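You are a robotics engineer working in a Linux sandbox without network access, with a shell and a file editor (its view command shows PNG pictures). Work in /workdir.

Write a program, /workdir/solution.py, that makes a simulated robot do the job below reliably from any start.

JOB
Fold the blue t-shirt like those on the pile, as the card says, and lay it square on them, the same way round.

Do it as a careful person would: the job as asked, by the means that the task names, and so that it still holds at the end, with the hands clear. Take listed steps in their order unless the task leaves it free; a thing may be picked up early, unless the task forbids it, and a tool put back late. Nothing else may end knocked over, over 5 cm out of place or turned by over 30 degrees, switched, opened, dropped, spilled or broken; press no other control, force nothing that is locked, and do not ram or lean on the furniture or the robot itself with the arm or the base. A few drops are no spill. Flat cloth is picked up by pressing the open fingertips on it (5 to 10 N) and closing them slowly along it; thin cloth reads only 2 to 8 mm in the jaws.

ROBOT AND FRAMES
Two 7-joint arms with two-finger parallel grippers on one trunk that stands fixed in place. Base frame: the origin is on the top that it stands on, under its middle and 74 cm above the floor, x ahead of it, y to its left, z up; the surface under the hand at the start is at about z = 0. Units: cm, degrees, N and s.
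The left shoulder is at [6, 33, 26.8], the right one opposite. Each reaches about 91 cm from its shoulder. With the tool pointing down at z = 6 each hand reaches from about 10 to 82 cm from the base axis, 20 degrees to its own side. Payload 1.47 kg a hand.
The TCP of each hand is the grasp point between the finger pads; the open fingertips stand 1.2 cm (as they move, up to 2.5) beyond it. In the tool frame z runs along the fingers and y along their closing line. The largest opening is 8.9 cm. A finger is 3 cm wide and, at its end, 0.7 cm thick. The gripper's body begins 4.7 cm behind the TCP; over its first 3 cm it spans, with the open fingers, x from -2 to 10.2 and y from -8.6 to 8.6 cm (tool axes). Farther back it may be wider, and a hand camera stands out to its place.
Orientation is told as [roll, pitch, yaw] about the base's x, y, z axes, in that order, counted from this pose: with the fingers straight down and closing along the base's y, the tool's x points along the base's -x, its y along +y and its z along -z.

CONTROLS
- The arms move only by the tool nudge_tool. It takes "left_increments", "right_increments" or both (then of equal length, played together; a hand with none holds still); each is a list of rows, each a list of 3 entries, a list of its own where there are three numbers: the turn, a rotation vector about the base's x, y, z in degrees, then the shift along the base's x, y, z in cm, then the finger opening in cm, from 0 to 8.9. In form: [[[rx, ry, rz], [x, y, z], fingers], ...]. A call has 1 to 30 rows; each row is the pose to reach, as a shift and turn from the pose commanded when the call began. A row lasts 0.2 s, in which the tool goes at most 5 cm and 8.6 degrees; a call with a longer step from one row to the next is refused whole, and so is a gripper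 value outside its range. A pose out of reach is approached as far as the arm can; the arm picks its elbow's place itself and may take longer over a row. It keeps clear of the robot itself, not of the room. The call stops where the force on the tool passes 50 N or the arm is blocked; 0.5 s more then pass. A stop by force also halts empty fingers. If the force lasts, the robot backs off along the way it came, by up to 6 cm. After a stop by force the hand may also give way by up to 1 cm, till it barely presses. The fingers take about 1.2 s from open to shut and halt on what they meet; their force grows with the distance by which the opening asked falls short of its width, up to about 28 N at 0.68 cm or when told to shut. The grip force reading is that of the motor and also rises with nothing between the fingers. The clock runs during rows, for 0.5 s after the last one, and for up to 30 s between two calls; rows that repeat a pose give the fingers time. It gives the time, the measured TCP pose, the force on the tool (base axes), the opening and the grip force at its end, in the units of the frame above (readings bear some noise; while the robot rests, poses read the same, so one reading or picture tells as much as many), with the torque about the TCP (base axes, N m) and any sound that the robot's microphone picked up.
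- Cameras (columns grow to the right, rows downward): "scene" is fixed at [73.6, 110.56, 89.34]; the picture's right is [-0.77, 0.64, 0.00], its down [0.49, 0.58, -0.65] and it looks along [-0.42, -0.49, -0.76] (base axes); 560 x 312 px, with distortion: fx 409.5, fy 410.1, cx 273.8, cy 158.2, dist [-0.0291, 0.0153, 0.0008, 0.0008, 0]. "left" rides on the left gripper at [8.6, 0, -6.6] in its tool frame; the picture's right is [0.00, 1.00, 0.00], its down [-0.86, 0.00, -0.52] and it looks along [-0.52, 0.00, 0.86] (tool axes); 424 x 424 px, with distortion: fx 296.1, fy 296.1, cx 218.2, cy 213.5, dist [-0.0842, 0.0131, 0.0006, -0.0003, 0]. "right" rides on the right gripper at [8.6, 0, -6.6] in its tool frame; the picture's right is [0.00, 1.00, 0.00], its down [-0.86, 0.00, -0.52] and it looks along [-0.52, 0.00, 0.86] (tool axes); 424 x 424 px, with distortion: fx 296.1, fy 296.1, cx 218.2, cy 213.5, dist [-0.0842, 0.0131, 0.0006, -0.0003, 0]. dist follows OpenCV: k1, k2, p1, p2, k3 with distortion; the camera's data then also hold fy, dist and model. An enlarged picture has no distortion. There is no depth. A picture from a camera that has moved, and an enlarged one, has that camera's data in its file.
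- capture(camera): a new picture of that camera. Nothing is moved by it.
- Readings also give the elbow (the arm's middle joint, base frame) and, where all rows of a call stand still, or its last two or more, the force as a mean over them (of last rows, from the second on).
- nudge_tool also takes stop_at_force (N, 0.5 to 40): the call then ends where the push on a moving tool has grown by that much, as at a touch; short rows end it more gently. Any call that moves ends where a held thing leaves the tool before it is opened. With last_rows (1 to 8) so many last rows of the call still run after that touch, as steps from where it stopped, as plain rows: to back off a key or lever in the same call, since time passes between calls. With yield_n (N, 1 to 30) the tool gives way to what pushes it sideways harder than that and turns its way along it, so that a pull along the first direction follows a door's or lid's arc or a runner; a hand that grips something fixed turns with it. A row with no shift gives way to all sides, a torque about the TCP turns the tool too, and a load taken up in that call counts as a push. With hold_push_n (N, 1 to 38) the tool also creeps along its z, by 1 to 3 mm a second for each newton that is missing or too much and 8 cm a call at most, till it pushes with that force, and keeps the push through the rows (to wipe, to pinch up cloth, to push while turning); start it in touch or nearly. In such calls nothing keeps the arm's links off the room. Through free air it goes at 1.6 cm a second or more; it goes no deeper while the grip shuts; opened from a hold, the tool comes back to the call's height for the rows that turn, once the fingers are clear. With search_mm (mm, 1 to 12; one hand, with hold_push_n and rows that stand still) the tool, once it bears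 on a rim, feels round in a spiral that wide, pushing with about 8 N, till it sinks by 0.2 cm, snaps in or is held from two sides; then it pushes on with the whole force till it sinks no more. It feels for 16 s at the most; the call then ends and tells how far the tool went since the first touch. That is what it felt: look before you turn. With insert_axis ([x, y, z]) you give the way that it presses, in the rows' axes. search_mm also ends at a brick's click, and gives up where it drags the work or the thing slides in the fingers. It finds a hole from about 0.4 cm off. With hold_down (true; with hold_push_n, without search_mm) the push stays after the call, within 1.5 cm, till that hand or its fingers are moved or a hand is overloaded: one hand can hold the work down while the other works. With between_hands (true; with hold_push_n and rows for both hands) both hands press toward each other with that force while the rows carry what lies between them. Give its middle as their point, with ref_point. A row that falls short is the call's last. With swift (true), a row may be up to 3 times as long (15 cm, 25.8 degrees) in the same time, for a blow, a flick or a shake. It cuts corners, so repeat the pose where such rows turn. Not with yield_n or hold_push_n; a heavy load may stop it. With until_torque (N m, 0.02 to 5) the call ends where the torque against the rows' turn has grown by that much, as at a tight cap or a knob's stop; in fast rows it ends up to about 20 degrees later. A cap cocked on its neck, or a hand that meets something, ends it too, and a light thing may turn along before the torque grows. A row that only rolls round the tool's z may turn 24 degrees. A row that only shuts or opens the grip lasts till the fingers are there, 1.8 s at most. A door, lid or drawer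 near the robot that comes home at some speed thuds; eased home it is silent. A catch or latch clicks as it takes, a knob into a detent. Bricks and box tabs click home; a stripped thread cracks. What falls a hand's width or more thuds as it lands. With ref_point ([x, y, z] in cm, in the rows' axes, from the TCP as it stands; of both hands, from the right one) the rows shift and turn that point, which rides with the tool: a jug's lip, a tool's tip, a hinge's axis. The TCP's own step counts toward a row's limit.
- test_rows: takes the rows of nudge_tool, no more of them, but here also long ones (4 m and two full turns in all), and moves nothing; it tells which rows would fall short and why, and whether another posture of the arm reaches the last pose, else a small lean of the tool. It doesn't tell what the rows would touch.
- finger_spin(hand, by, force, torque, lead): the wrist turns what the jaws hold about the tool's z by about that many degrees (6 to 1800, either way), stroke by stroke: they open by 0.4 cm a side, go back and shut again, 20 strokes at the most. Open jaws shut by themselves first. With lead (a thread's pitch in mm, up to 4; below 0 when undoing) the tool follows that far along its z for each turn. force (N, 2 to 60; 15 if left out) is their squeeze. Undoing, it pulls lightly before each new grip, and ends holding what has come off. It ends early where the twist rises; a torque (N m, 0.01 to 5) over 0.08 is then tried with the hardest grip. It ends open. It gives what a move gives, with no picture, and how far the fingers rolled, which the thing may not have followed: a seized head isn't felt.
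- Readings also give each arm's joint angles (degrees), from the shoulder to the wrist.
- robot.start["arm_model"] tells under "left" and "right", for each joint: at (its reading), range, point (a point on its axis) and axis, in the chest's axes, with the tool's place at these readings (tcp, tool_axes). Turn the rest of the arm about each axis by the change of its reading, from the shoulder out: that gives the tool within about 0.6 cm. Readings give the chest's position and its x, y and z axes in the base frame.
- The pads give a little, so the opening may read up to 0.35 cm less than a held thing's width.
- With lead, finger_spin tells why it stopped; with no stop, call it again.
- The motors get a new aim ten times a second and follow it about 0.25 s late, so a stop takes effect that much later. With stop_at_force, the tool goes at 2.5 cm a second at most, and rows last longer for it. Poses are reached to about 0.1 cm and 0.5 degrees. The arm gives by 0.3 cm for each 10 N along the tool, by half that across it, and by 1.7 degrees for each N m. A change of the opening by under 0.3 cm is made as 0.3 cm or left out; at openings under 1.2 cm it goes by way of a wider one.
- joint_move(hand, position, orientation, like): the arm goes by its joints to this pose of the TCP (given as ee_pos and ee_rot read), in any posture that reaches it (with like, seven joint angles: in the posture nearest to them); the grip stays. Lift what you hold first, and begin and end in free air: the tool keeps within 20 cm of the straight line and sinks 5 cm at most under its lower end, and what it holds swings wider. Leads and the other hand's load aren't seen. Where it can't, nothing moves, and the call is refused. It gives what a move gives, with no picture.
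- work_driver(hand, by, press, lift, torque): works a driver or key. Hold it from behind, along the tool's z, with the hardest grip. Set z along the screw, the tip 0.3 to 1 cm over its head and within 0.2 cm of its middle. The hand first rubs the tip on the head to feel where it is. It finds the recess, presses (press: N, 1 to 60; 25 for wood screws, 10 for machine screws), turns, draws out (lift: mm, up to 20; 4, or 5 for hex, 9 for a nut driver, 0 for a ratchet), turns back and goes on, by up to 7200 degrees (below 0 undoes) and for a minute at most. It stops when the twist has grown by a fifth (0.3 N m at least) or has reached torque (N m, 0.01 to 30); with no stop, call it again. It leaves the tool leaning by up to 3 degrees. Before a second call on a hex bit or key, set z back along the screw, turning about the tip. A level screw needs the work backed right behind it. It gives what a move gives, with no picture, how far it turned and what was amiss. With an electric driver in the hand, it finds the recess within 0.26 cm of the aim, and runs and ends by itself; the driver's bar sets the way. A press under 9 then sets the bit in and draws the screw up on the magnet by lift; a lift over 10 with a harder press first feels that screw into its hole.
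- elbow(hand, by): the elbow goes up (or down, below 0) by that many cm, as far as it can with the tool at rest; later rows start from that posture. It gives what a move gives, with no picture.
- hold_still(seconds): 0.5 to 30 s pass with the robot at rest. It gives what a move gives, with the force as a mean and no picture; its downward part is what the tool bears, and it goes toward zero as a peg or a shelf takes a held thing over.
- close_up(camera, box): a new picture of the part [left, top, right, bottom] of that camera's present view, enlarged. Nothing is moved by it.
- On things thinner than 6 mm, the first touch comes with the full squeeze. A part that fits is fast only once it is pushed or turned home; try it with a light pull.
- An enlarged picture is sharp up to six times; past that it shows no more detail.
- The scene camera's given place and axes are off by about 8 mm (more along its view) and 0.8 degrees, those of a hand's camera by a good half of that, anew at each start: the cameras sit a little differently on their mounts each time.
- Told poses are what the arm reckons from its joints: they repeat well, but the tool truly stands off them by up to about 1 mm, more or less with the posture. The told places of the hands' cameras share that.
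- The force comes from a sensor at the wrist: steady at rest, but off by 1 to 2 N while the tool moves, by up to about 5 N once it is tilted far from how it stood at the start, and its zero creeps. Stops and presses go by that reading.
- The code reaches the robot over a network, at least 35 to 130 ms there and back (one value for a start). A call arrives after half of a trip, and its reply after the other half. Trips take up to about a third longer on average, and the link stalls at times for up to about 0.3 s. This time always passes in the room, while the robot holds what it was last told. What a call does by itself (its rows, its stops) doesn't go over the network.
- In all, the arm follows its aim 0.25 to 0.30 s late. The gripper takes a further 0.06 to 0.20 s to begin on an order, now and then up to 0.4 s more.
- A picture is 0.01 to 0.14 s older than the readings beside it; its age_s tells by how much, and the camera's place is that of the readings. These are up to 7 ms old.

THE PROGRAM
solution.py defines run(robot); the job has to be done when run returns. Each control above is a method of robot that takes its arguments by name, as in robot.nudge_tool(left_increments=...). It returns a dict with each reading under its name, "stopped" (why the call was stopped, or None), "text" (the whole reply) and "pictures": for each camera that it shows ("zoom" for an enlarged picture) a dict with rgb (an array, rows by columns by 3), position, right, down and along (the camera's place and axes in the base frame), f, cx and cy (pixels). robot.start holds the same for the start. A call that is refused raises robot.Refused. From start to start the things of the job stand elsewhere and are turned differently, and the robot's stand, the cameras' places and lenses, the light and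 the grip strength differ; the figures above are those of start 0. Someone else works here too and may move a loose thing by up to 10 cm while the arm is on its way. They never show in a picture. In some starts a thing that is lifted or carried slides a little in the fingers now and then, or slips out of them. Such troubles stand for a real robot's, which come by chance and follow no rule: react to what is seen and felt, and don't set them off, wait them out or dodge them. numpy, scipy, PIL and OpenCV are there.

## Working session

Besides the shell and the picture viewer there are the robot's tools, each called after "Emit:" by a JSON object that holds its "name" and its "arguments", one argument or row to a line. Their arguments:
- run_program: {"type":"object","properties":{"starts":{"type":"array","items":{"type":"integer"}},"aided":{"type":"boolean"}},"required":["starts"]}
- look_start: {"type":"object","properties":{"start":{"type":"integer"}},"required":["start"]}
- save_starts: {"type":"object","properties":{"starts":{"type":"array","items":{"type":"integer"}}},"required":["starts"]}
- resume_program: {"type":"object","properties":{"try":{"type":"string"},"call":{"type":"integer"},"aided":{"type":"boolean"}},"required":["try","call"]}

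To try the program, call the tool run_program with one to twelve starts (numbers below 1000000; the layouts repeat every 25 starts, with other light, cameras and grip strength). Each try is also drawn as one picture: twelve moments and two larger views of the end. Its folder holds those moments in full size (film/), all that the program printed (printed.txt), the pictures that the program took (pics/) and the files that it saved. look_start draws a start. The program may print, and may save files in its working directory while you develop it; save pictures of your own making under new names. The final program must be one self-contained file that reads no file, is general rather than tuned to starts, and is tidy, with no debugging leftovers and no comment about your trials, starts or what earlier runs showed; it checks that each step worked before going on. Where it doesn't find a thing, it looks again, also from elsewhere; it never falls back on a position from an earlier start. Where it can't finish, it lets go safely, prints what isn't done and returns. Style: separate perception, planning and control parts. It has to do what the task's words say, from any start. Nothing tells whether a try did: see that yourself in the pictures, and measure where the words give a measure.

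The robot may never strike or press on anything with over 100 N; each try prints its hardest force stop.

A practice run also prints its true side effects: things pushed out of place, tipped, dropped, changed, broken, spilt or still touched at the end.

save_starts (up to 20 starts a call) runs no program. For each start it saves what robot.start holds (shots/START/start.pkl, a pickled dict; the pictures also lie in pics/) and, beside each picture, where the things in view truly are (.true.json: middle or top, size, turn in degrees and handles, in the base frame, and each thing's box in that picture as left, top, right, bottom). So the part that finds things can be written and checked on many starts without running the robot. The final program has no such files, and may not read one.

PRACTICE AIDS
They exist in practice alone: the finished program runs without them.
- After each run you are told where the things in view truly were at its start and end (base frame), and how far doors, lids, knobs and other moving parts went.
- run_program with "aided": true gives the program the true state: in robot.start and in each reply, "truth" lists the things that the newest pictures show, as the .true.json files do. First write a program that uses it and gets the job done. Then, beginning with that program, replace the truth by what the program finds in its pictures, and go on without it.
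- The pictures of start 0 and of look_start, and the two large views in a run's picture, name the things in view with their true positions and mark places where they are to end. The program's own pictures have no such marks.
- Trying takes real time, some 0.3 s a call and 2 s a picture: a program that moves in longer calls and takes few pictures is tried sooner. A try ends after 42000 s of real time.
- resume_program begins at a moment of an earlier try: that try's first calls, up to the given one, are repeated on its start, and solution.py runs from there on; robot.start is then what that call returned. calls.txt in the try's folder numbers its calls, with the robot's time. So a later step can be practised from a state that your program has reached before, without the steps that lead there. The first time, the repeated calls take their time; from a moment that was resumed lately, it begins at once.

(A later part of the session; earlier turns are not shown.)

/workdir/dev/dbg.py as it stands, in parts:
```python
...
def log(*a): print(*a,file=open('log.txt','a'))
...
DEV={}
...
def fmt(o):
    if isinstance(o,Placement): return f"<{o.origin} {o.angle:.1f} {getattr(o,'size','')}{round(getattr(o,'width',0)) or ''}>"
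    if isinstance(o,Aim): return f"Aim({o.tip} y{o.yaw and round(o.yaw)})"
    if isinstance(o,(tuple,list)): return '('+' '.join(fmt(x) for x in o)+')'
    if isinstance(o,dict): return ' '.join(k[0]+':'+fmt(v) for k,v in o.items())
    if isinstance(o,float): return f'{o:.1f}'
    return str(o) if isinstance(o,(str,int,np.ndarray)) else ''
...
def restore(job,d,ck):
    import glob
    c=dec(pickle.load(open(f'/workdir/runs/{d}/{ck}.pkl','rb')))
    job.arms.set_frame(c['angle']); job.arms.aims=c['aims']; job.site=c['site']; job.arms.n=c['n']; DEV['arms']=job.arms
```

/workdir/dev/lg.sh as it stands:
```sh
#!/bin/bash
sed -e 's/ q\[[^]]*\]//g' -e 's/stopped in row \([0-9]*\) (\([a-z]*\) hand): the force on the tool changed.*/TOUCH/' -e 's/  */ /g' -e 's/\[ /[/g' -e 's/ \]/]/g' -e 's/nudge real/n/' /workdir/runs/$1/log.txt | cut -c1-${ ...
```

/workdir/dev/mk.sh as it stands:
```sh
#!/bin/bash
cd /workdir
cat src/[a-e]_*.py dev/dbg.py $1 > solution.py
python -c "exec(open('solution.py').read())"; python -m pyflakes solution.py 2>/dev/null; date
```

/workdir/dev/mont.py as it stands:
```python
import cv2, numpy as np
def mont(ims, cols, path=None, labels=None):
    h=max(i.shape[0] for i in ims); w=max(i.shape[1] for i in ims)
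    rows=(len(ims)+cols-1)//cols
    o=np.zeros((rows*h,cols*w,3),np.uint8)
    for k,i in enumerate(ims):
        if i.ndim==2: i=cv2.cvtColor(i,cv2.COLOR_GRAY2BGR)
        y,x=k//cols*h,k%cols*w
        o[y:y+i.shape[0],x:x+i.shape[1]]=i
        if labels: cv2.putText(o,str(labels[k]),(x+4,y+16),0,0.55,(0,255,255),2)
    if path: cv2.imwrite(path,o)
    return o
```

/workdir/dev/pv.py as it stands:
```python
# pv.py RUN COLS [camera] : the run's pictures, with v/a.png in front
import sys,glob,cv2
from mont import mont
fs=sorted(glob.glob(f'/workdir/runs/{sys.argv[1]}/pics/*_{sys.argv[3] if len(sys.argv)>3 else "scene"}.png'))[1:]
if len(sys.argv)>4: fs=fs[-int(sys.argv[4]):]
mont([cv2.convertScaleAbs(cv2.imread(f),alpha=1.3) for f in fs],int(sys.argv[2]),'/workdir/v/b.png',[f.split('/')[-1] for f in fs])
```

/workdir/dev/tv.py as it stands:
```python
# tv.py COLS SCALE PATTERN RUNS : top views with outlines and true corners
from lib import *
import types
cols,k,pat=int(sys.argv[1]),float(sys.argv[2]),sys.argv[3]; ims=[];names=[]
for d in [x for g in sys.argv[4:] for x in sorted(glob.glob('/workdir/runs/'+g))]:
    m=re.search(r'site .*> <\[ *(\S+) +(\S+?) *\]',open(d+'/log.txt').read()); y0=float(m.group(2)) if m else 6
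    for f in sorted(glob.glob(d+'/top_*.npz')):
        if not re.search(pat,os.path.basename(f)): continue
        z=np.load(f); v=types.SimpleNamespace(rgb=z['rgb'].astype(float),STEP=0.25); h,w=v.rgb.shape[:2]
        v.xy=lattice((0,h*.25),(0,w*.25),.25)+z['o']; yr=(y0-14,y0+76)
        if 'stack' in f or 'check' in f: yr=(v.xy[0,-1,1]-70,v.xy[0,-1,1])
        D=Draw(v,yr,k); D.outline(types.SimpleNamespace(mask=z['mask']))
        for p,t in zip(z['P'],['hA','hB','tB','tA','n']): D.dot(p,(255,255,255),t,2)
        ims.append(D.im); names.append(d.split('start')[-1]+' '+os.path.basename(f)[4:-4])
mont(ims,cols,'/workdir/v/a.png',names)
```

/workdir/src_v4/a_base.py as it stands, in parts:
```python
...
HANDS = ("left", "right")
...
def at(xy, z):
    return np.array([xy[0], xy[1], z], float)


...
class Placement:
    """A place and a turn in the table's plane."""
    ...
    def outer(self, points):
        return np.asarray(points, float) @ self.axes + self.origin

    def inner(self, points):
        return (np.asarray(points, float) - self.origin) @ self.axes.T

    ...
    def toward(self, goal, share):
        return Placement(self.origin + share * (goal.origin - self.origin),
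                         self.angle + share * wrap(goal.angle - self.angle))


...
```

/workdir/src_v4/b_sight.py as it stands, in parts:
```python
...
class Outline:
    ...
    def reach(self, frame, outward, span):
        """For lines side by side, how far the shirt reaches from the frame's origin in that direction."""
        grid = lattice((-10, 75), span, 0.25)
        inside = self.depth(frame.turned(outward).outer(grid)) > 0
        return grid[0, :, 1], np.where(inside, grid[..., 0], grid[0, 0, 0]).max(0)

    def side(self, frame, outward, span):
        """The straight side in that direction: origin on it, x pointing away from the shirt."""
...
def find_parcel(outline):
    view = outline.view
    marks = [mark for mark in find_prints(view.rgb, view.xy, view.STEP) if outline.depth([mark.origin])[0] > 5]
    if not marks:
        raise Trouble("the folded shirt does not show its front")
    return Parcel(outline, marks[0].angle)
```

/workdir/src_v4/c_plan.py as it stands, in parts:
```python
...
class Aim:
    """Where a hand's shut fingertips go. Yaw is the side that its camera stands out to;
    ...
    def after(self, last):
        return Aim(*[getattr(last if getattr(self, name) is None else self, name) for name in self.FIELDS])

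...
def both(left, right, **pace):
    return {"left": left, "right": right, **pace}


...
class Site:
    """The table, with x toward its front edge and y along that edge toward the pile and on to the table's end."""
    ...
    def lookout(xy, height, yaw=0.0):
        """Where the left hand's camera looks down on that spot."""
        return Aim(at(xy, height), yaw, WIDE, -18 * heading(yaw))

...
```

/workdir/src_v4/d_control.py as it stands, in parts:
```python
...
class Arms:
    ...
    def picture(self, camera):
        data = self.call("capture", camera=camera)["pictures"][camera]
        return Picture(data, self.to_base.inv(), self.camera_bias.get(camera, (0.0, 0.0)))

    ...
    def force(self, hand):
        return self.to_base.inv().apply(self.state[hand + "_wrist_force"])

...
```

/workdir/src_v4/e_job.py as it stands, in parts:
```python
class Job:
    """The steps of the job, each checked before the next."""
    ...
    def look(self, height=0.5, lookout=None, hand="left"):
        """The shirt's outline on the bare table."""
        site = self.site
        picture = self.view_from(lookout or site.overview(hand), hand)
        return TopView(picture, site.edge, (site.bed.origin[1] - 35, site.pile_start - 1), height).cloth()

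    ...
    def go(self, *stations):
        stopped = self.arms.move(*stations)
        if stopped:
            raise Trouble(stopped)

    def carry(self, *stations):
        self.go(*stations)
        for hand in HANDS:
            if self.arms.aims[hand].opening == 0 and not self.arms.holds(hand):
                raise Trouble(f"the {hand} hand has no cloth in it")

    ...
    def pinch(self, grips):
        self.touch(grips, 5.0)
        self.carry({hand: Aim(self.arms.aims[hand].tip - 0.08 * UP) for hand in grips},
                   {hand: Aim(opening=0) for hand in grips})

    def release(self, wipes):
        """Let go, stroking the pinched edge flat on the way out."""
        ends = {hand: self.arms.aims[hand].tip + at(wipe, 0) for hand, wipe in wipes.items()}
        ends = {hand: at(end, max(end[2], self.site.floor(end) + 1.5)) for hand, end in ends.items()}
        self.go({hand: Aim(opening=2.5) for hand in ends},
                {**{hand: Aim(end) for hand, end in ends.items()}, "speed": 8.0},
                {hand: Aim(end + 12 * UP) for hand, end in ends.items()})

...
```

View /workdir/v/a.png

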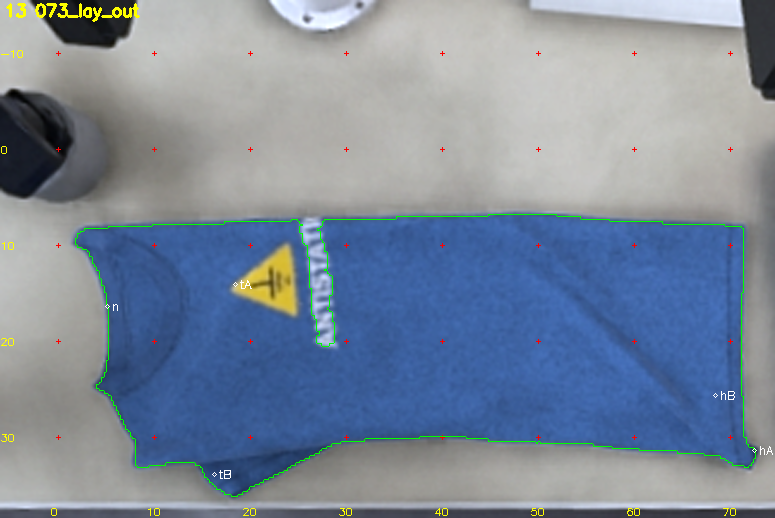

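```bash
cd /workdir && cat > dev/r1.py <<'E'
def held(x,z,r=0,**k): return both(Aim([x,Y0+np.sqrt(SPAN**2-r*r),z+r],90,lean=0),Aim([x,Y0,z],90,lean=0),**k)
def prof(o,fr,vs):
    for out,sg in((0,1),(180,-1)):
        log('  side',out,np.array([np.median(o.reach(fr,out,(sg*v-1,sg*v+1))[1]) for v in vs]))
def run(robot):
    global Y0,SPAN
    j=Job(robot); log(time.ctime()); restore(j,'020_start13','ck_063_lay_out'); s=j.site; a=j.arms; e=s.edge
    log('site',s.edge,fmt(s.pile),fmt(s.bed)); DEV['step']='lay_out'; Y0=11.0; SPAN=59.3
    try:
        j.go(held(e+8,50))
        for SPAN in (60.5,61.5,62.5):
            j.go(held(e+8,50),{'rows':2})
            if a.force('right')[1]-a.force('left')[1]>8: break
        j.carry(held(e+7,22),held(e+4,10),held(e-18,12),held(e-39,24,6),held(e-39,31,7))
        j.carry(held(e-34,22,3),held(e-26,17),held(e-13,17))
        j.carry(held(e-6,8,speed=15),held(e-3,2.5,speed=15))
        SPAN=59.3
        j.carry(held(e-5,1.2,speed=10))
        j.release({h:(1.5,0) for h in HANDS})
        o=j.look()
        rough=Placement(o.points.mean(0),0); sd=[o.side(rough,0,(-26,4)),o.side(rough,180,(-4,26))]
        fr=Placement((sd[0].origin+sd[1].origin)/2,(sd[0].angle+sd[1].angle-180)/2)
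        fr=Placement(fr.outer([0,np.percentile(fr.inner(o.points)[:,1],0.1)]),fr.angle); log(fmt(fr)); prof(o,fr,range(6,66,6))
        DEV['step']='fold_across'
        ui,uo=[np.median(o.reach(fr,out,(sg*36-1,sg*36+1))[1])-1.9 for out,sg in((180,-1),(0,1))]
        src=Placement(fr.outer([(uo-ui)/2,36.3]),fr.angle+90); half=(ui+uo)/2
        def hold(f,back,z,w=0.5,**k): return both(*[Aim(at(f.outer([-back,sg*(half+w)]),z),f.angle+90,lean=0) for sg in(1,-1)],**k)
        j.pinch({h:Aim(opening=3.5).after(g) for h,g in hold(src,0,0,0).items()})
        dst=Placement([e-5,30],0)
        j.carry(hold(src,0,20),hold(src,0,38))
        top=Placement(dst.outer([-36,0]),0)
        j.carry(*[hold(src.toward(top,t),0,38,rows=3) for t in(.2,.4,.6,.8,1)],{'rows':3})
        j.carry(*[hold(dst,b,z,speed=15) for b,z in((36,35),(34,32),(30,28.5),(20,25))])
        j.carry(*[hold(dst,b,z,speed=15) for b,z in((10,19),(4,9),(0,2))])
        j.release({h:(2,0) for h in HANDS})
        o=j.look(1.5,Site.lookout([e-22,30],48)); p=find_parcel(o)
        a.picture('scene')
    except Exception: log(traceback.format_exc()[-600:])
    log('END',time.ctime())
E
dev/mk.sh dev/r1.py
```

```text
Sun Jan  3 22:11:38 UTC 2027
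```

Emit:
{"name": "resume_program", "arguments": {
  "try": "020_start13",
  "call": 63,
  "aided": true
}}

```text
start 13: the program ran to its end; ended at 228 s after 34 calls; force stops 0; side effects: esd pile was pushed out of place; picture: runs/022_start13/film.png
truly, at the start (base frame, cm): blue t-shirt middle [23.1, 12.2, 4.3], its own corners (two of the hem, then the upper outer ends) [[26.0, 9.7, 0.2], [25.2, 4.4, 0.2], [14.4, 12.1, 0.1], [27.7, 24.9, 0.1]], the middle of its top edge [23.7, 12.4, 0.9], 13% lying open; folding card middle [32.1, 62.2, 10.7], turned 40.0 degrees; folded blue t-shirt middle [55.2, 37.7, 2.9], turned 51.0 degrees; folded blue t-shirt middle [54.0, 38.9, 0.9], turned 48.0 degrees
truly, at the end (base frame, cm): blue t-shirt middle [33.9, 12.2, 1.1], its own corners (two of the hem, then the upper outer ends) [[16.9, 5.5, 0.1], [40.9, 35.6, 0.5], [31.4, 28.3, 0.4], [12.7, 3.0, 0.1]], the middle of its top edge [21.8, 27.3, 0.2], 44% lying open
```

```bash
cd /workdir; dev/lg.sh 022_start13 230; python dev/tv.py 2 2.2 '.' '022_*'; python dev/pv.py 022_start13 3 scene 6
```

```text
Sun Jan 3 22:11:53 2027
site 36.47443745927089 <[12.3 90.7] 2.5 > <[12.5 8.] 0.0 >
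#64 n 23 t=163.5 | l [44.4 70.3 50.2] F[-0.8 -0.6 -0.4] o0.45 | r [44.4 11. 50.] F[-0. 0.7 -0.8] o0.4 
#65 n 20 t=165.5 | l [44.4 71.5 50.] F[-0.6 -1.3 0.2] o0.45 | r [44.6 11. 49.9] F[0.2 0.9 -0.7] o0.4 
#66 n 13 t=166.9 | l [44.5 72.5 50.] F[-1.1 -1.1 0.] o0.45 | r [44.5 11. 50.1] F[0.1 1.4 -0.8] o0.4 
#67 n 11 t=168.2 | l [44.5 73.4 49.9] F[-0.9 -2.1 -0.3] o0.45 | r [44.5 10.9 50.] F[0.3 2. -0.7] o0.4 
#68 n 55 t=173.8 | l [-2.7 73.1 37.9] F[0.2 -1.2 -0.7] o0.45 | r [-2.5 11. 31.] F[0.1 1.4 -0.5] o0.4 
#69 pic scene TRUTH [-2.4 75.5 37.7] [7.9 74.8 0.9] [22. 23.8 1.1] [-1.8 22.5 15.4] [-1.7 7.7 15.2] open 0.32 top 39.5 PILE [12.4 90.6] 3.3
#70 n 29 t=176.8 | l [23.6 73.5 17.1] F[-0.5 -1.1 0.1] o0.45 | r [23.4 11. 17.] F[-0. 1. -0.2] o0.4 
#71 pic scene TRUTH [23.8 75.9 16.8] [10.9 71.6 0.4] [26. 22.8 1.] [24.1 21.2 0.8] [17.2 6.3 3.1] open 0.44 top 18.5 PILE [12.4 90.6] 3.3
#72 n 24 t=178.9 | l [33.5 73.6 2.6] F[-0.2 -0.5 1.1] o0.45 | r [33.4 11.1 2.4] F[-0.1 0.9 0.3] o0.4 
#73 pic scene TRUTH [33.6 75.9 2.2] [11.9 71.6 0.3] [26.9 22.8 0.3] [25.1 21.2 0.4] [19.1 6.3 0.2] open 0.62 top 3.9 PILE [12.4 90.6] 3.3
#74 n 25 t=180.9 | l [31.5 70.4 1.2] F[0.1 0.6 0.9] o0.45 | r [31.5 11. 1.3] F[0.4 0.3 0.9] o0.4 
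#75 pic scene TRUTH [31.7 72.7 0.9] [12.5 71.1 0.3] [26.8 22.7 0.4] [25.1 21.2 0.4] [19. 6.3 0.2] open 0.6 top 3.5 PILE [12.4 90.6] 3.3
#76 n 17 t=182.7 | l [32.9 70.2 13.4] F[-0.4 0.4 -0.6] o2.52 | r [32.9 11. 13.5] F[0.4 0.1 0.4] o2.48 
#77 n 3 t=185.7 | l [15.5 48.1 56.1] F[-0. 0.7 0.1] o8.85 | r [58.7 -15. 35.] F[0. 0. 0.1] o8.88 
#78 pic left TRUTH [34.1 73.6 1.1] [12.5 71.1 0.3] [26.9 22.8 0.4] [25. 21.3 0.4] [19. 6.3 0.2] open 0.62 top 3.5 
<[22. 5.1] 3.2 >
 side 0 [13.9 15.5 15.4 15.2 16. 16.8 17. 17.2 18.2 18.5]
 side 180 [15. 15. 15.8 16. 16. 16.2 16.2 16. 16. 15.8]
>> pinch (l:Aim([5.6 40.5 0.] y183) r:Aim([34.8 42.1 0.] y183))
#79 n 4 t=192.6 | l [5.7 40.5 14.] F[0.2 0.4 0.3] o3.45 | r [34.8 42.2 14.] F[0.6 0.2 0.2] o3.48 
#80 n 13 t=194.6 | l [5.6 40.4 2.2] F[-0. 0.3 0.1] o3.45 | r [34.7 42.2 2.2] F[0.2 -0.1 0.] o3.48 
#81 n 18 t=196.3 | l [5.7 40.5 0.5] F[0.6 0.2 3.3] o3.45 TOUCH
#82 n 24 t=198.3 | r [34.8 42.2 0.4] F[0.8 0.4 2.9] o3.52 TOUCH
#83 n 78 t=204.1 | l [5.7 40.5 0.5] F[0.1 0.6 3.3] o0.25 | r [34.7 42.2 0.5] F[-0. 0.4 3.5] o0.45 
#84 pic scene TRUTH [34.8 72.6 1.1] [12.4 70. 0.3] [26.6 23.6 0.4] [24.8 22.1 0.4] [18.6 7.2 0.2] open 0.6 top 3.2 
#85 n 51 t=206.9 | l [5. 40.5 37.9] F[0.3 -0.3 -0.5] o0.25 | r [35.3 42.1 37.8] F[-0. 0.1 -0.7] o0.25 
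#86 pic scene TRUTH [33.3 48.1 7.9] [-2.3 43.2 6.] [8.2 42.5 6.7] [38.1 42.6 11.4] [15.6 39. 1.1] open 0.13 top 39.1 
#87 n 57 t=211.7 | l [-4.5 45.1 38.1] F[-0.1 0.1 -0.6] o0.25 | r [-4.6 14.9 38.] F[0.4 0.2 -0.2] o0.25 
#88 pic scene TRUTH [1.3 16.3 8.] [-2.4 52.6 5.9] [-3.3 42.2 6.7] [-5. 11.6 11.7] [-6. 34.6 1.3] open 0.12 top 39.2 
#89 n 34 t=215.0 | l [11.4 45.1 25.] F[0.1 -0.1 -0.3] o0.25 | r [11.4 14.9 25.1] F[0.4 0.2 -0.4] o0.25 
#90 pic scene TRUTH [5.6 15.7 0.2] [0.3 53.7 0.4] [-0.2 42.4 0.5] [5.5 11.3 0.3] [-6.8 34.3 0.2] open 0.25 top 26.3 
#91 n 52 t=218.0 | l [31.5 45.2 2.1] F[0.2 -0.1 0.6] o0.25 | r [31.5 14.9 2.] F[-0.1 0.1 0.5] o0.25 
#92 pic scene TRUTH [8. 15.9 0.1] [3.5 54. 0.5] [2. 42.2 0.4] [6.8 11.1 0.1] [-4.1 34.7 0.2] open 0.43 top 4.0 
#93 n 32 t=220.8 | l [33.5 45. 13.8] F[-0.1 0.2 0.5] o2.45 | r [33.5 14.9 14.] F[0.1 0.2 0.3] o2.52 
#94 n 4 t=225.8 | l [14.5 30. 48.] F[-0.3 0.1 0.3] o8.85 | r [58.7 -15. 35.] F[0. 0. 0.4] o8.88 
#95 joint real 1 t=227.8 | r [58.7 -15. 35.] F[0.1 -0.1 0.2] o8.88 
#96 pic left TRUTH [8. 15.9 0.1] [3.5 54.1 0.5] [2. 42.2 0.4] [6.8 11.1 0.1] [-4.1 34.7 0.2] open 0.44 top 4.0 
 = find_parcel <[15.2 31.4] 0.8 [37.2 48.1]>
#97 pic scene TRUTH [8. 15.9 0.1] [3.5 54.1 0.5] [2. 42.2 0.4] [6.8 11.1 0.1] [-4.1 34.7 0.2] open 0.44 top 4.0 
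END Sun Jan 3 22:22:03 2027
```

View /workdir/v/a.png

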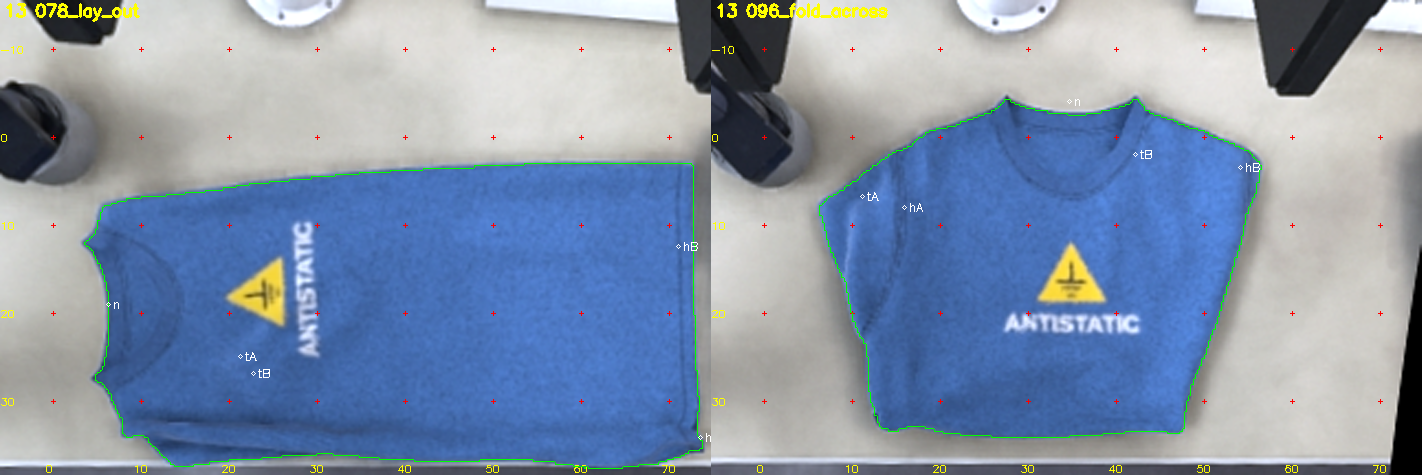

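View /workdir/v/b.png

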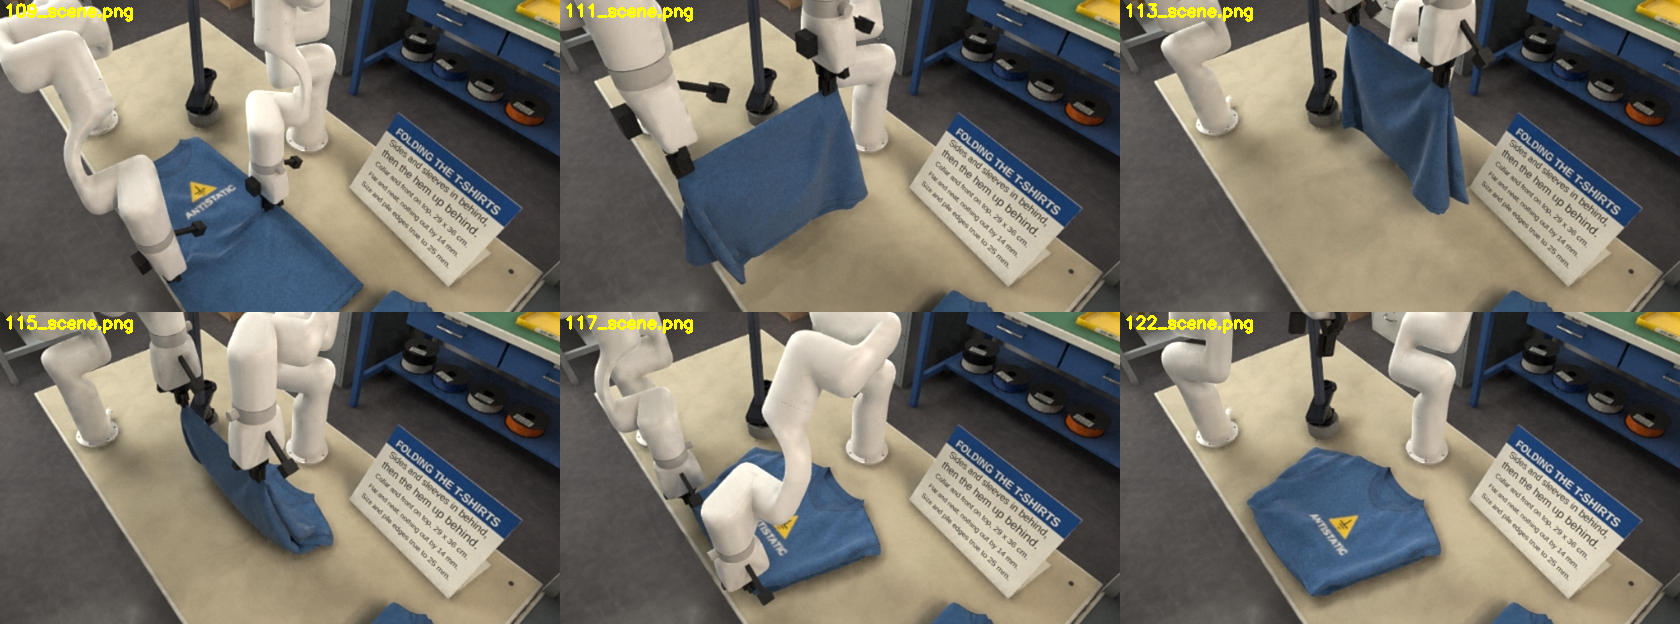

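```bash
cd /workdir && ls && ls runs | tail -30 && wc -l src/*.py
```

```text
dev
keep
pics
runs
shots
solution.py
src
src_v2
src_v3
src_v4
start0
v
016_start15
016_start19
016_start2
016_start21
016_start23
016_start3
016_start6
017_start0
017_start1
017_start10
017_start13
017_start19
017_start23
018_start1
018_start13
018_start23
019_start10
019_start13
019_start16
019_start19
019_start23
019_start3
020_start0
020_start10
020_start13
020_start19
020_start23
020_start3
021_start13
022_start13
  237 src/a_base.py
  149 src/b_sight.py
  189 src/c_plan.py
  167 src/d_control.py
  385 src/e_job.py
 1127 total
```

```bash
cd /workdir && cat src/a_base.py src/b_sight.py
```

```text
import numpy as np
import cv2
from scipy import ndimage, optimize
from scipy.spatial.transform import Rotation

HANDS = ("left", "right")
UP = np.array([0.0, 0.0, 1.0])
PILE_TOP = 3.9
PILE_HALF = np.array([18.3, 14.3])
PRINT_ON_PILE = np.array([2.1, -0.3])

# The open shirt: x across it from its middle line, y from the collar to the hem.
SHOULDER = np.array([13.7, 3.1])
SLEEVE_TIP = np.array([36.7, 15.0])
HEM_CORNER = np.array([22.5, 63.0])
SHOULDER_LINE = np.array([[0, 1.8], [4.0, 1.4], [7.7, 0.0], [10.0, 1.8], SHOULDER, [22.0, 5.9], SLEEVE_TIP])
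SIDE_SEAM = np.array([[23.0, 27.0], HEM_CORNER])
SHOULDER_GRIP = np.array([13.7, 5.3])
FOLD_HALF = 14.0
FOLD_TRAVEL = 58.0

WIDE = 8.9
PINCH_DRAW = 1.1
TIME_LIMIT = 700.0
BED_LENGTH = 82.5
TAIL_DRAG = np.array([3.0, -30.0])


class Trouble(Exception):
    """A step did not work."""


def unit(v):
    v = np.asarray(v, float)
    return v / (np.linalg.norm(v) + 1e-9)


def distance(a, b):
    return float(np.linalg.norm(np.asarray(a) - b))


def heading(degrees):
    return np.array([np.cos(np.radians(degrees)), np.sin(np.radians(degrees))])


def bearing(v):
    return float(np.degrees(np.arctan2(v[1], v[0])))


def wrap(degrees, period=360.0):
    return (degrees + period / 2) % period - period / 2


def at(xy, z):
    return np.array([xy[0], xy[1], z], float)


def spin(degrees):
    return Rotation.from_euler("z", degrees, degrees=True)


class Placement:
    """A place and a turn in the table's plane."""

    def __init__(self, origin, angle):
        self.origin = np.asarray(origin, float)
        self.angle = float(angle)
        self.axes = np.array([heading(angle), heading(angle + 90)])

    def outer(self, points):
        return np.asarray(points, float) @ self.axes + self.origin

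    def inner(self, points):
        return (np.asarray(points, float) - self.origin) @ self.axes.T

    def turned(self, degrees):
        return Placement(self.origin, self.angle + degrees)

    def toward(self, goal, share):
        return Placement(self.origin + share * (goal.origin - self.origin),
                         self.angle + share * wrap(goal.angle - self.angle))


# ---------------------------------------------------------------- perception

def balanced(rgb):
    """The picture without its colour cast, so that the pale table top comes out grey."""
    light = rgb.sum(-1)
    pale = np.median(rgb[light >= np.percentile(light, 70)], axis=0) + 1
    return np.ascontiguousarray(rgb * pale.mean() / pale)


class Picture:
    """A camera picture with its geometry, turned into the working frame.

    The bias is how far the camera sees things shifted, toward the picture's top and left."""

    def __init__(self, data, to_frame, bias=(0.0, 0.0)):
        self.rgb = balanced(np.asarray(data["rgb"], np.float32))
        self.position = to_frame.apply(np.array(data["position"], float))
        self.axes = to_frame.apply(np.array([data["right"], data["down"], data["along"]], float))
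        self.position -= spin(bearing(self.axes[0]) + 90).apply(at(bias, 0))
        self.focal = np.array([data["f"], data.get("fy", data["f"])], float)
        self.centre = np.array([data["cx"], data["cy"]], float)
        self.dist = np.array(data.get("dist", np.zeros(5)), float)

    def project(self, points):
        seen = (np.asarray(points, float) - self.position) @ self.axes.T
        depth = np.maximum(seen[..., 2], 1e-3)
        x, y = seen[..., 0] / depth, seen[..., 1] / depth
        r2 = np.minimum(x * x + y * y, 2.0)
        k1, k2, p1, p2, k3 = self.dist
        gain = 1 + r2 * (k1 + r2 * (k2 + r2 * k3))
        bent = np.stack([x * gain + 2 * p1 * x * y + p2 * (r2 + 2 * x * x),
                         y * gain + p1 * (r2 + 2 * y * y) + 2 * p2 * x * y], -1)
        return np.where((r2 < 2.0)[..., None], bent * self.focal + self.centre, -1e4)

    def colours(self, points):
        """Colours at a grid of points; black where the picture does not show them."""
        pixels = self.project(points).astype(np.float32)
        return cv2.remap(self.rgb, pixels[..., 0], pixels[..., 1], cv2.INTER_LINEAR)


def lattice(x_range, y_range, step):
    xs, ys = np.arange(*x_range, step), np.arange(*y_range, step)
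    return np.stack(np.meshgrid(xs, ys, indexing="ij"), -1)


def raised(xy, z):
    return np.concatenate([xy, np.broadcast_to(z, xy.shape[:-1])[..., None]], -1)


def blueness(rgb):
    return (rgb[..., 2] - rgb[..., 0]) / (rgb[..., 2] + rgb[..., 0] + 12.0)


def is_blue(rgb):
    return blueness(rgb) > 0.215


def is_yellow(rgb):
    return (blueness(rgb) < -0.25) & (rgb[..., 1] > 0.65 * rgb[..., 0])


def robust_line(t, values, tolerance=0.4, steepest=0.3):
    """Slope, offset and inlier count of the line that most of the samples lie on."""
    t, values = np.asarray(t, float), np.asarray(values, float)
    if len(t) < 8:
        return 0.0, 0.0, 0
    picks = np.linspace(0, len(t) - 1, min(len(t), 16)).astype(int)
    best = np.zeros(len(t), bool)
    for i in picks:
        for j in picks[picks > i]:
            slope = (values[j] - values[i]) / (t[j] - t[i] + 1e-9)
            near = abs(values - values[i] - slope * (t - t[i])) < tolerance
            if abs(slope) < steepest and near.sum() > best.sum():
                best = near
    if best.sum() < 4:
        return 0.0, 0.0, 0
    slope, offset = np.polyfit(t[best], values[best], 1)
    return slope, offset, int(best.sum())


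def find_prints(rgb, xy, step):
    """Chest prints in a top view: origin on the yellow sign, x toward the lettering under it."""
    blue = is_blue(rgb)
    labels, count = ndimage.label(ndimage.binary_closing(is_yellow(rgb), iterations=2))
    prints = []
    for index in range(1, count + 1):
        sign = labels == index
        if not 12 < sign.sum() * step ** 2 < 45:
            continue
        middle = xy[sign].mean(0)
        distance = np.linalg.norm(xy - middle, axis=-1)
        ring = (distance > 5) & (distance < 10)
        if blue[ring].mean() < 0.6:
            continue
        cloth = np.median(rgb[ring & blue], axis=0)
        pale = (distance < 10.5) & (rgb[..., 0] > 1.6 * cloth[0]) & (rgb[..., 2] > 1.05 * cloth[2])
        if pale.sum() * step ** 2 < 8:
            continue
        letters = xy[pale]
        normal = np.linalg.eigh(np.cov(letters.T))[1][:, 0]
        prints.append(Placement(middle, bearing(normal * np.sign(normal @ (letters.mean(0) - middle)))))
    return prints


def side_of(picture, frame, outward, span, reach, height):
    """Turn and distance of a straight side of something blue, going outward from the frame's origin."""
    side = frame.turned(outward)
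    grid = lattice(reach, span, 0.15)
    rgb = picture.colours(raised(side.outer(grid), height))
    bare = ~is_blue(rgb)
    first = bare.argmax(0)
    good = bare.any(0) & (first > 0)
    slope, offset, count = robust_line(grid[0, good, 1], grid[first[good], 0, 0], 0.3)
    return -np.degrees(np.arctan(slope)), offset, count / grid.shape[1]


def find_pile(picture, near=None):
    """The top shirt of the pile: origin in its middle, x from the collar to the fold."""
    xy = lattice((-20, 110), (-70, 110), 0.3) if near is None else near + lattice((-30, 30), (-50, 50), 0.3)
    for mark in sorted(find_prints(picture.colours(raised(xy, PILE_TOP)), xy, 0.3), key=lambda m: -m.origin[1]):
        rough = Placement(mark.outer(-PRINT_ON_PILE), mark.angle)
        sides = [side_of(picture, rough, 90, (-14, 10), (10, 19), PILE_TOP),
                 side_of(picture, rough, -90, (-10, 14), (10, 19), PILE_TOP),
                 side_of(picture, rough, 0, (-11, 11), (13, 22), PILE_TOP)]
        turns = [turn for turn, _, share in sides if share > 0.5]
        if len(turns) >= 2:
            mark = Placement(mark.origin, mark.angle + np.mean(turns))
            return Placement(mark.outer(-PRINT_ON_PILE), mark.angle)
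    return None


def find_edge(picture, frame, reach, span):
    """Where the pale table top ends in the frame's x direction: origin on that edge, x pointing off the table."""
    grid = lattice(reach, span, 0.25)
    rgb = picture.colours(raised(frame.outer(grid), 0.0))
    shown = ndimage.binary_erosion(rgb.sum(-1) > 0, iterations=9, border_value=1)
    rgb = cv2.GaussianBlur(rgb, (0, 0), 1.0)
    light = rgb.sum(-1)
    usable = shown[4:-4] & (blueness(rgb[:-8]) < 0.14) & (blueness(rgb[8:]) < 0.28)
    drop = np.where(usable, (light[:-8] - light[8:]) / (light[:-8] + light[8:] + 1), 0) > 0.18
    steep = np.where(drop & (np.cumsum(np.cumsum(drop, 0) > 0, 0) < 10), light[3:-5] - light[5:-3], 0)
    good = steep.max(0) > 0
    slope, offset, count = robust_line(grid[0, good, 1], grid[steep.argmax(0)[good] + 4, 0, 0])
    if count < 50:
        return None
    return Placement(frame.outer([offset, 0]), frame.angle - np.degrees(np.arctan(slope)))


def free_run(picture, frame, reach):
    """How far the bare table top is seen to go on in the frame's x direction."""
    grid = lattice(reach, (-10, 10), 0.5)
    light = np.median(picture.colours(raised(frame.outer(grid), 0.0)).sum(-1), axis=1)
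    beyond = np.append(light[:-1] < 0.78 * light[:4].mean(), True)
    return grid[beyond.argmax(), 0, 0]


def disc(radius):
    return cv2.getStructuringElement(cv2.MORPH_ELLIPSE, (2 * radius + 1, 2 * radius + 1))


class TopView:
    """What a picture shows of a stretch of the table, as seen from straight above."""

    STEP = 0.25

    def __init__(self, picture, edge, stretch, height):
        self.xy = lattice((edge - 52, edge + 2), stretch, self.STEP)
        self.rgb = picture.colours(raised(self.xy, height))

    def cloth(self):
        """The largest blue thing."""
        blue = ndimage.binary_opening(is_blue(self.rgb), disc(1))
        labels, count = ndimage.label(ndimage.binary_closing(blue | is_yellow(self.rgb), disc(2)))
        sizes = np.bincount(labels.ravel())[1:]
        if count == 0 or sizes.max() * self.STEP ** 2 < 100:
            raise Trouble("the shirt is not in view")
        return Outline(self, ndimage.binary_fill_holes(labels == 1 + sizes.argmax()))


class Outline:
    """The shape of the shirt on the table."""

    def __init__(self, view, mask):
        self.view, self.mask = view, mask
        self.points = view.xy[mask]
        self.depths = view.STEP * (ndimage.distance_transform_edt(mask) - ndimage.distance_transform_edt(~mask))

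    def shows_print(self):
        return (is_yellow(self.view.rgb) & self.mask).sum() * self.view.STEP ** 2 > 4

    def depth(self, points):
        """How far points lie inside the outline; below zero outside."""
        index = (np.asarray(points, float) - self.view.xy[0, 0]) / self.view.STEP
        return ndimage.map_coordinates(self.depths, np.moveaxis(index, -1, 0), order=1, mode="nearest")

    def corners(self, radius=4.5):
        """Points of the outline that stick out."""
        contours = cv2.findContours(self.mask.astype(np.uint8), cv2.RETR_EXTERNAL, cv2.CHAIN_APPROX_NONE)[0]
        columns, rows = max(contours, key=len)[:, 0].T
        window = disc(int(radius / self.view.STEP)).astype(np.float32)
        fills = cv2.filter2D(self.mask.astype(np.float32), -1, window / window.sum(),
                             borderType=cv2.BORDER_CONSTANT)[rows, columns]
        found = []
        for index in np.argsort(fills):
            point = self.view.xy[rows[index], columns[index]]
            if found and fills[index] > 0.42:
                break
            if all(np.linalg.norm(point - other.origin) > radius for other in found):
                behind = self.points[np.linalg.norm(self.points - point, axis=1) < radius].mean(0)
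                found.append(Corner(point, bearing(point - behind), 360 * fills[index]))
        return found

    def reach(self, frame, outward, span):
        """For lines side by side, how far the shirt reaches from the frame's origin in that direction."""
        grid = lattice((-10, 75), span, 0.25)
        inside = self.depth(frame.turned(outward).outer(grid)) > 0
        return grid[0, :, 1], np.where(inside, grid[..., 0], grid[0, 0, 0]).max(0)

    def side(self, frame, outward, span):
        """The straight side in that direction: origin on it, x pointing away from the shirt."""
        slope, offset, count = robust_line(*self.reach(frame, outward, span), tolerance=0.8)
        if count == 0:
            raise Trouble("the shirt has no straight side there")
        looking = frame.turned(outward)
        return Placement(looking.outer([offset, 0]), looking.angle - np.degrees(np.arctan(slope)))


class Corner(Placement):
    """A corner of the shirt's outline, with x pointing outward; its width is an angle."""

    def __init__(self, origin, angle, width):
        super().__init__(origin, angle)
        self.width = width


def along(line, spacing=1.0):
    lengths = np.concatenate([[0], np.cumsum(np.linalg.norm(np.diff(line, axis=0), axis=1))])
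    steps = np.arange(0, lengths[-1], spacing)
    return np.stack([np.interp(steps, lengths, line[:, 0]), np.interp(steps, lengths, line[:, 1])], -1)


def find_hem(outline, beyond):
    """The two corners of a straight side as long as the hem that lies along the table, past that x."""
    corners = [corner for corner in outline.corners() if corner.origin[0] > beyond]
    pairs = [(a, b) for a in corners for b in corners
             if 38.5 < distance(a.origin, b.origin) < 52 and abs(bearing(b.origin - a.origin) - 90) < 25
             and abs(outline.depth(along(np.array([a.origin, b.origin])))).max() < 3.5]
    return min(pairs, key=lambda pair: pair[0].width + pair[1].width, default=None)


def find_shoulder(outline, tip):
    """Place of the shirt if that corner is a sleeve's tip, with its shoulder and the collar lying flat before it."""
    seam = SLEEVE_TIP - SHOULDER
    ring = tip + np.linalg.norm(seam) * heading(np.arange(-75.0, -135.0, -0.5)).T
    turn = Placement([0, 0], bearing(tip - ring[(outline.depth(ring) > 0).argmax()]) - bearing(seam))
    shirt = Placement(tip - turn.outer(SLEEVE_TIP), turn.angle)
    marks = np.concatenate([along(SHOULDER_LINE[:3]) * [-1, 1], along(SHOULDER_LINE)])
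    return shirt if abs(outline.depth(shirt.outer(marks))).max() < 2.5 else None


def fit_open_shirt(outline, guess, edge):
    """Place of the spread shirt by its shoulders, outer side and hem, and by how much it misses that shape."""
    marks = np.concatenate([along(SHOULDER_LINE[:4])[::-1] * [-1, 1], along(SHOULDER_LINE), along(SIDE_SEAM)[5:],
                            along(np.array([HEM_CORNER, [-5, HEM_CORNER[1]]]))])
    marks = marks[guess.outer(marks)[:, 0] < edge + 1]

    def misses(pose):
        points = Placement(pose[:2], pose[2]).outer(marks)
        return np.where(points[:, 0] < edge - 1.5, outline.depth(points), 0.0)

    first = np.array([*guess.origin, guess.angle])
    fit = optimize.least_squares(lambda pose: np.append(misses(pose), 0.15 * (pose - first)), first, loss="soft_l1",
                                 bounds=(first - [5, 7, 10], first + [5, 7, 10]), diff_step=1e-3).x
    return Placement(fit[:2], fit[2]), float(abs(ndimage.median_filter(misses(fit), 5)).max())


def fit_strip(outline, guess):
    """The shirt with its inner side folded in: origin at the collar, on the middle line of the finished fold."""
    fold = outline.side(guess, 180, (-56, -9))
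    strip = Placement(fold.outer([-FOLD_HALF, 0]), wrap(fold.angle - 180))
    collar = np.percentile(outline.reach(strip, -90, (-10, 10))[1], 92)
    return Placement(strip.outer([0, -collar]), strip.angle)


class Parcel(Placement):
    """The folded shirt: origin in its middle, x from the collar to the fold."""

    def __init__(self, outline, rough_angle):
        rough = Placement(outline.points.mean(0), rough_angle)
        turns = [outline.side(rough, outward, (-9, 9)).angle - outward for outward in (0, 90, -90)]
        frame = Placement(rough.origin, np.mean(turns))
        low, high = np.percentile(frame.inner(outline.points), [0.2, 99.8], axis=0)
        super().__init__(frame.outer((low + high) / 2), frame.angle)
        self.size = high - low
        self.outline = outline


def find_parcel(outline):
    view = outline.view
    marks = [mark for mark in find_prints(view.rgb, view.xy, view.STEP) if outline.depth([mark.origin])[0] > 5]
    if not marks:
        raise Trouble("the folded shirt does not show its front")
    return Parcel(outline, marks[0].angle)
```

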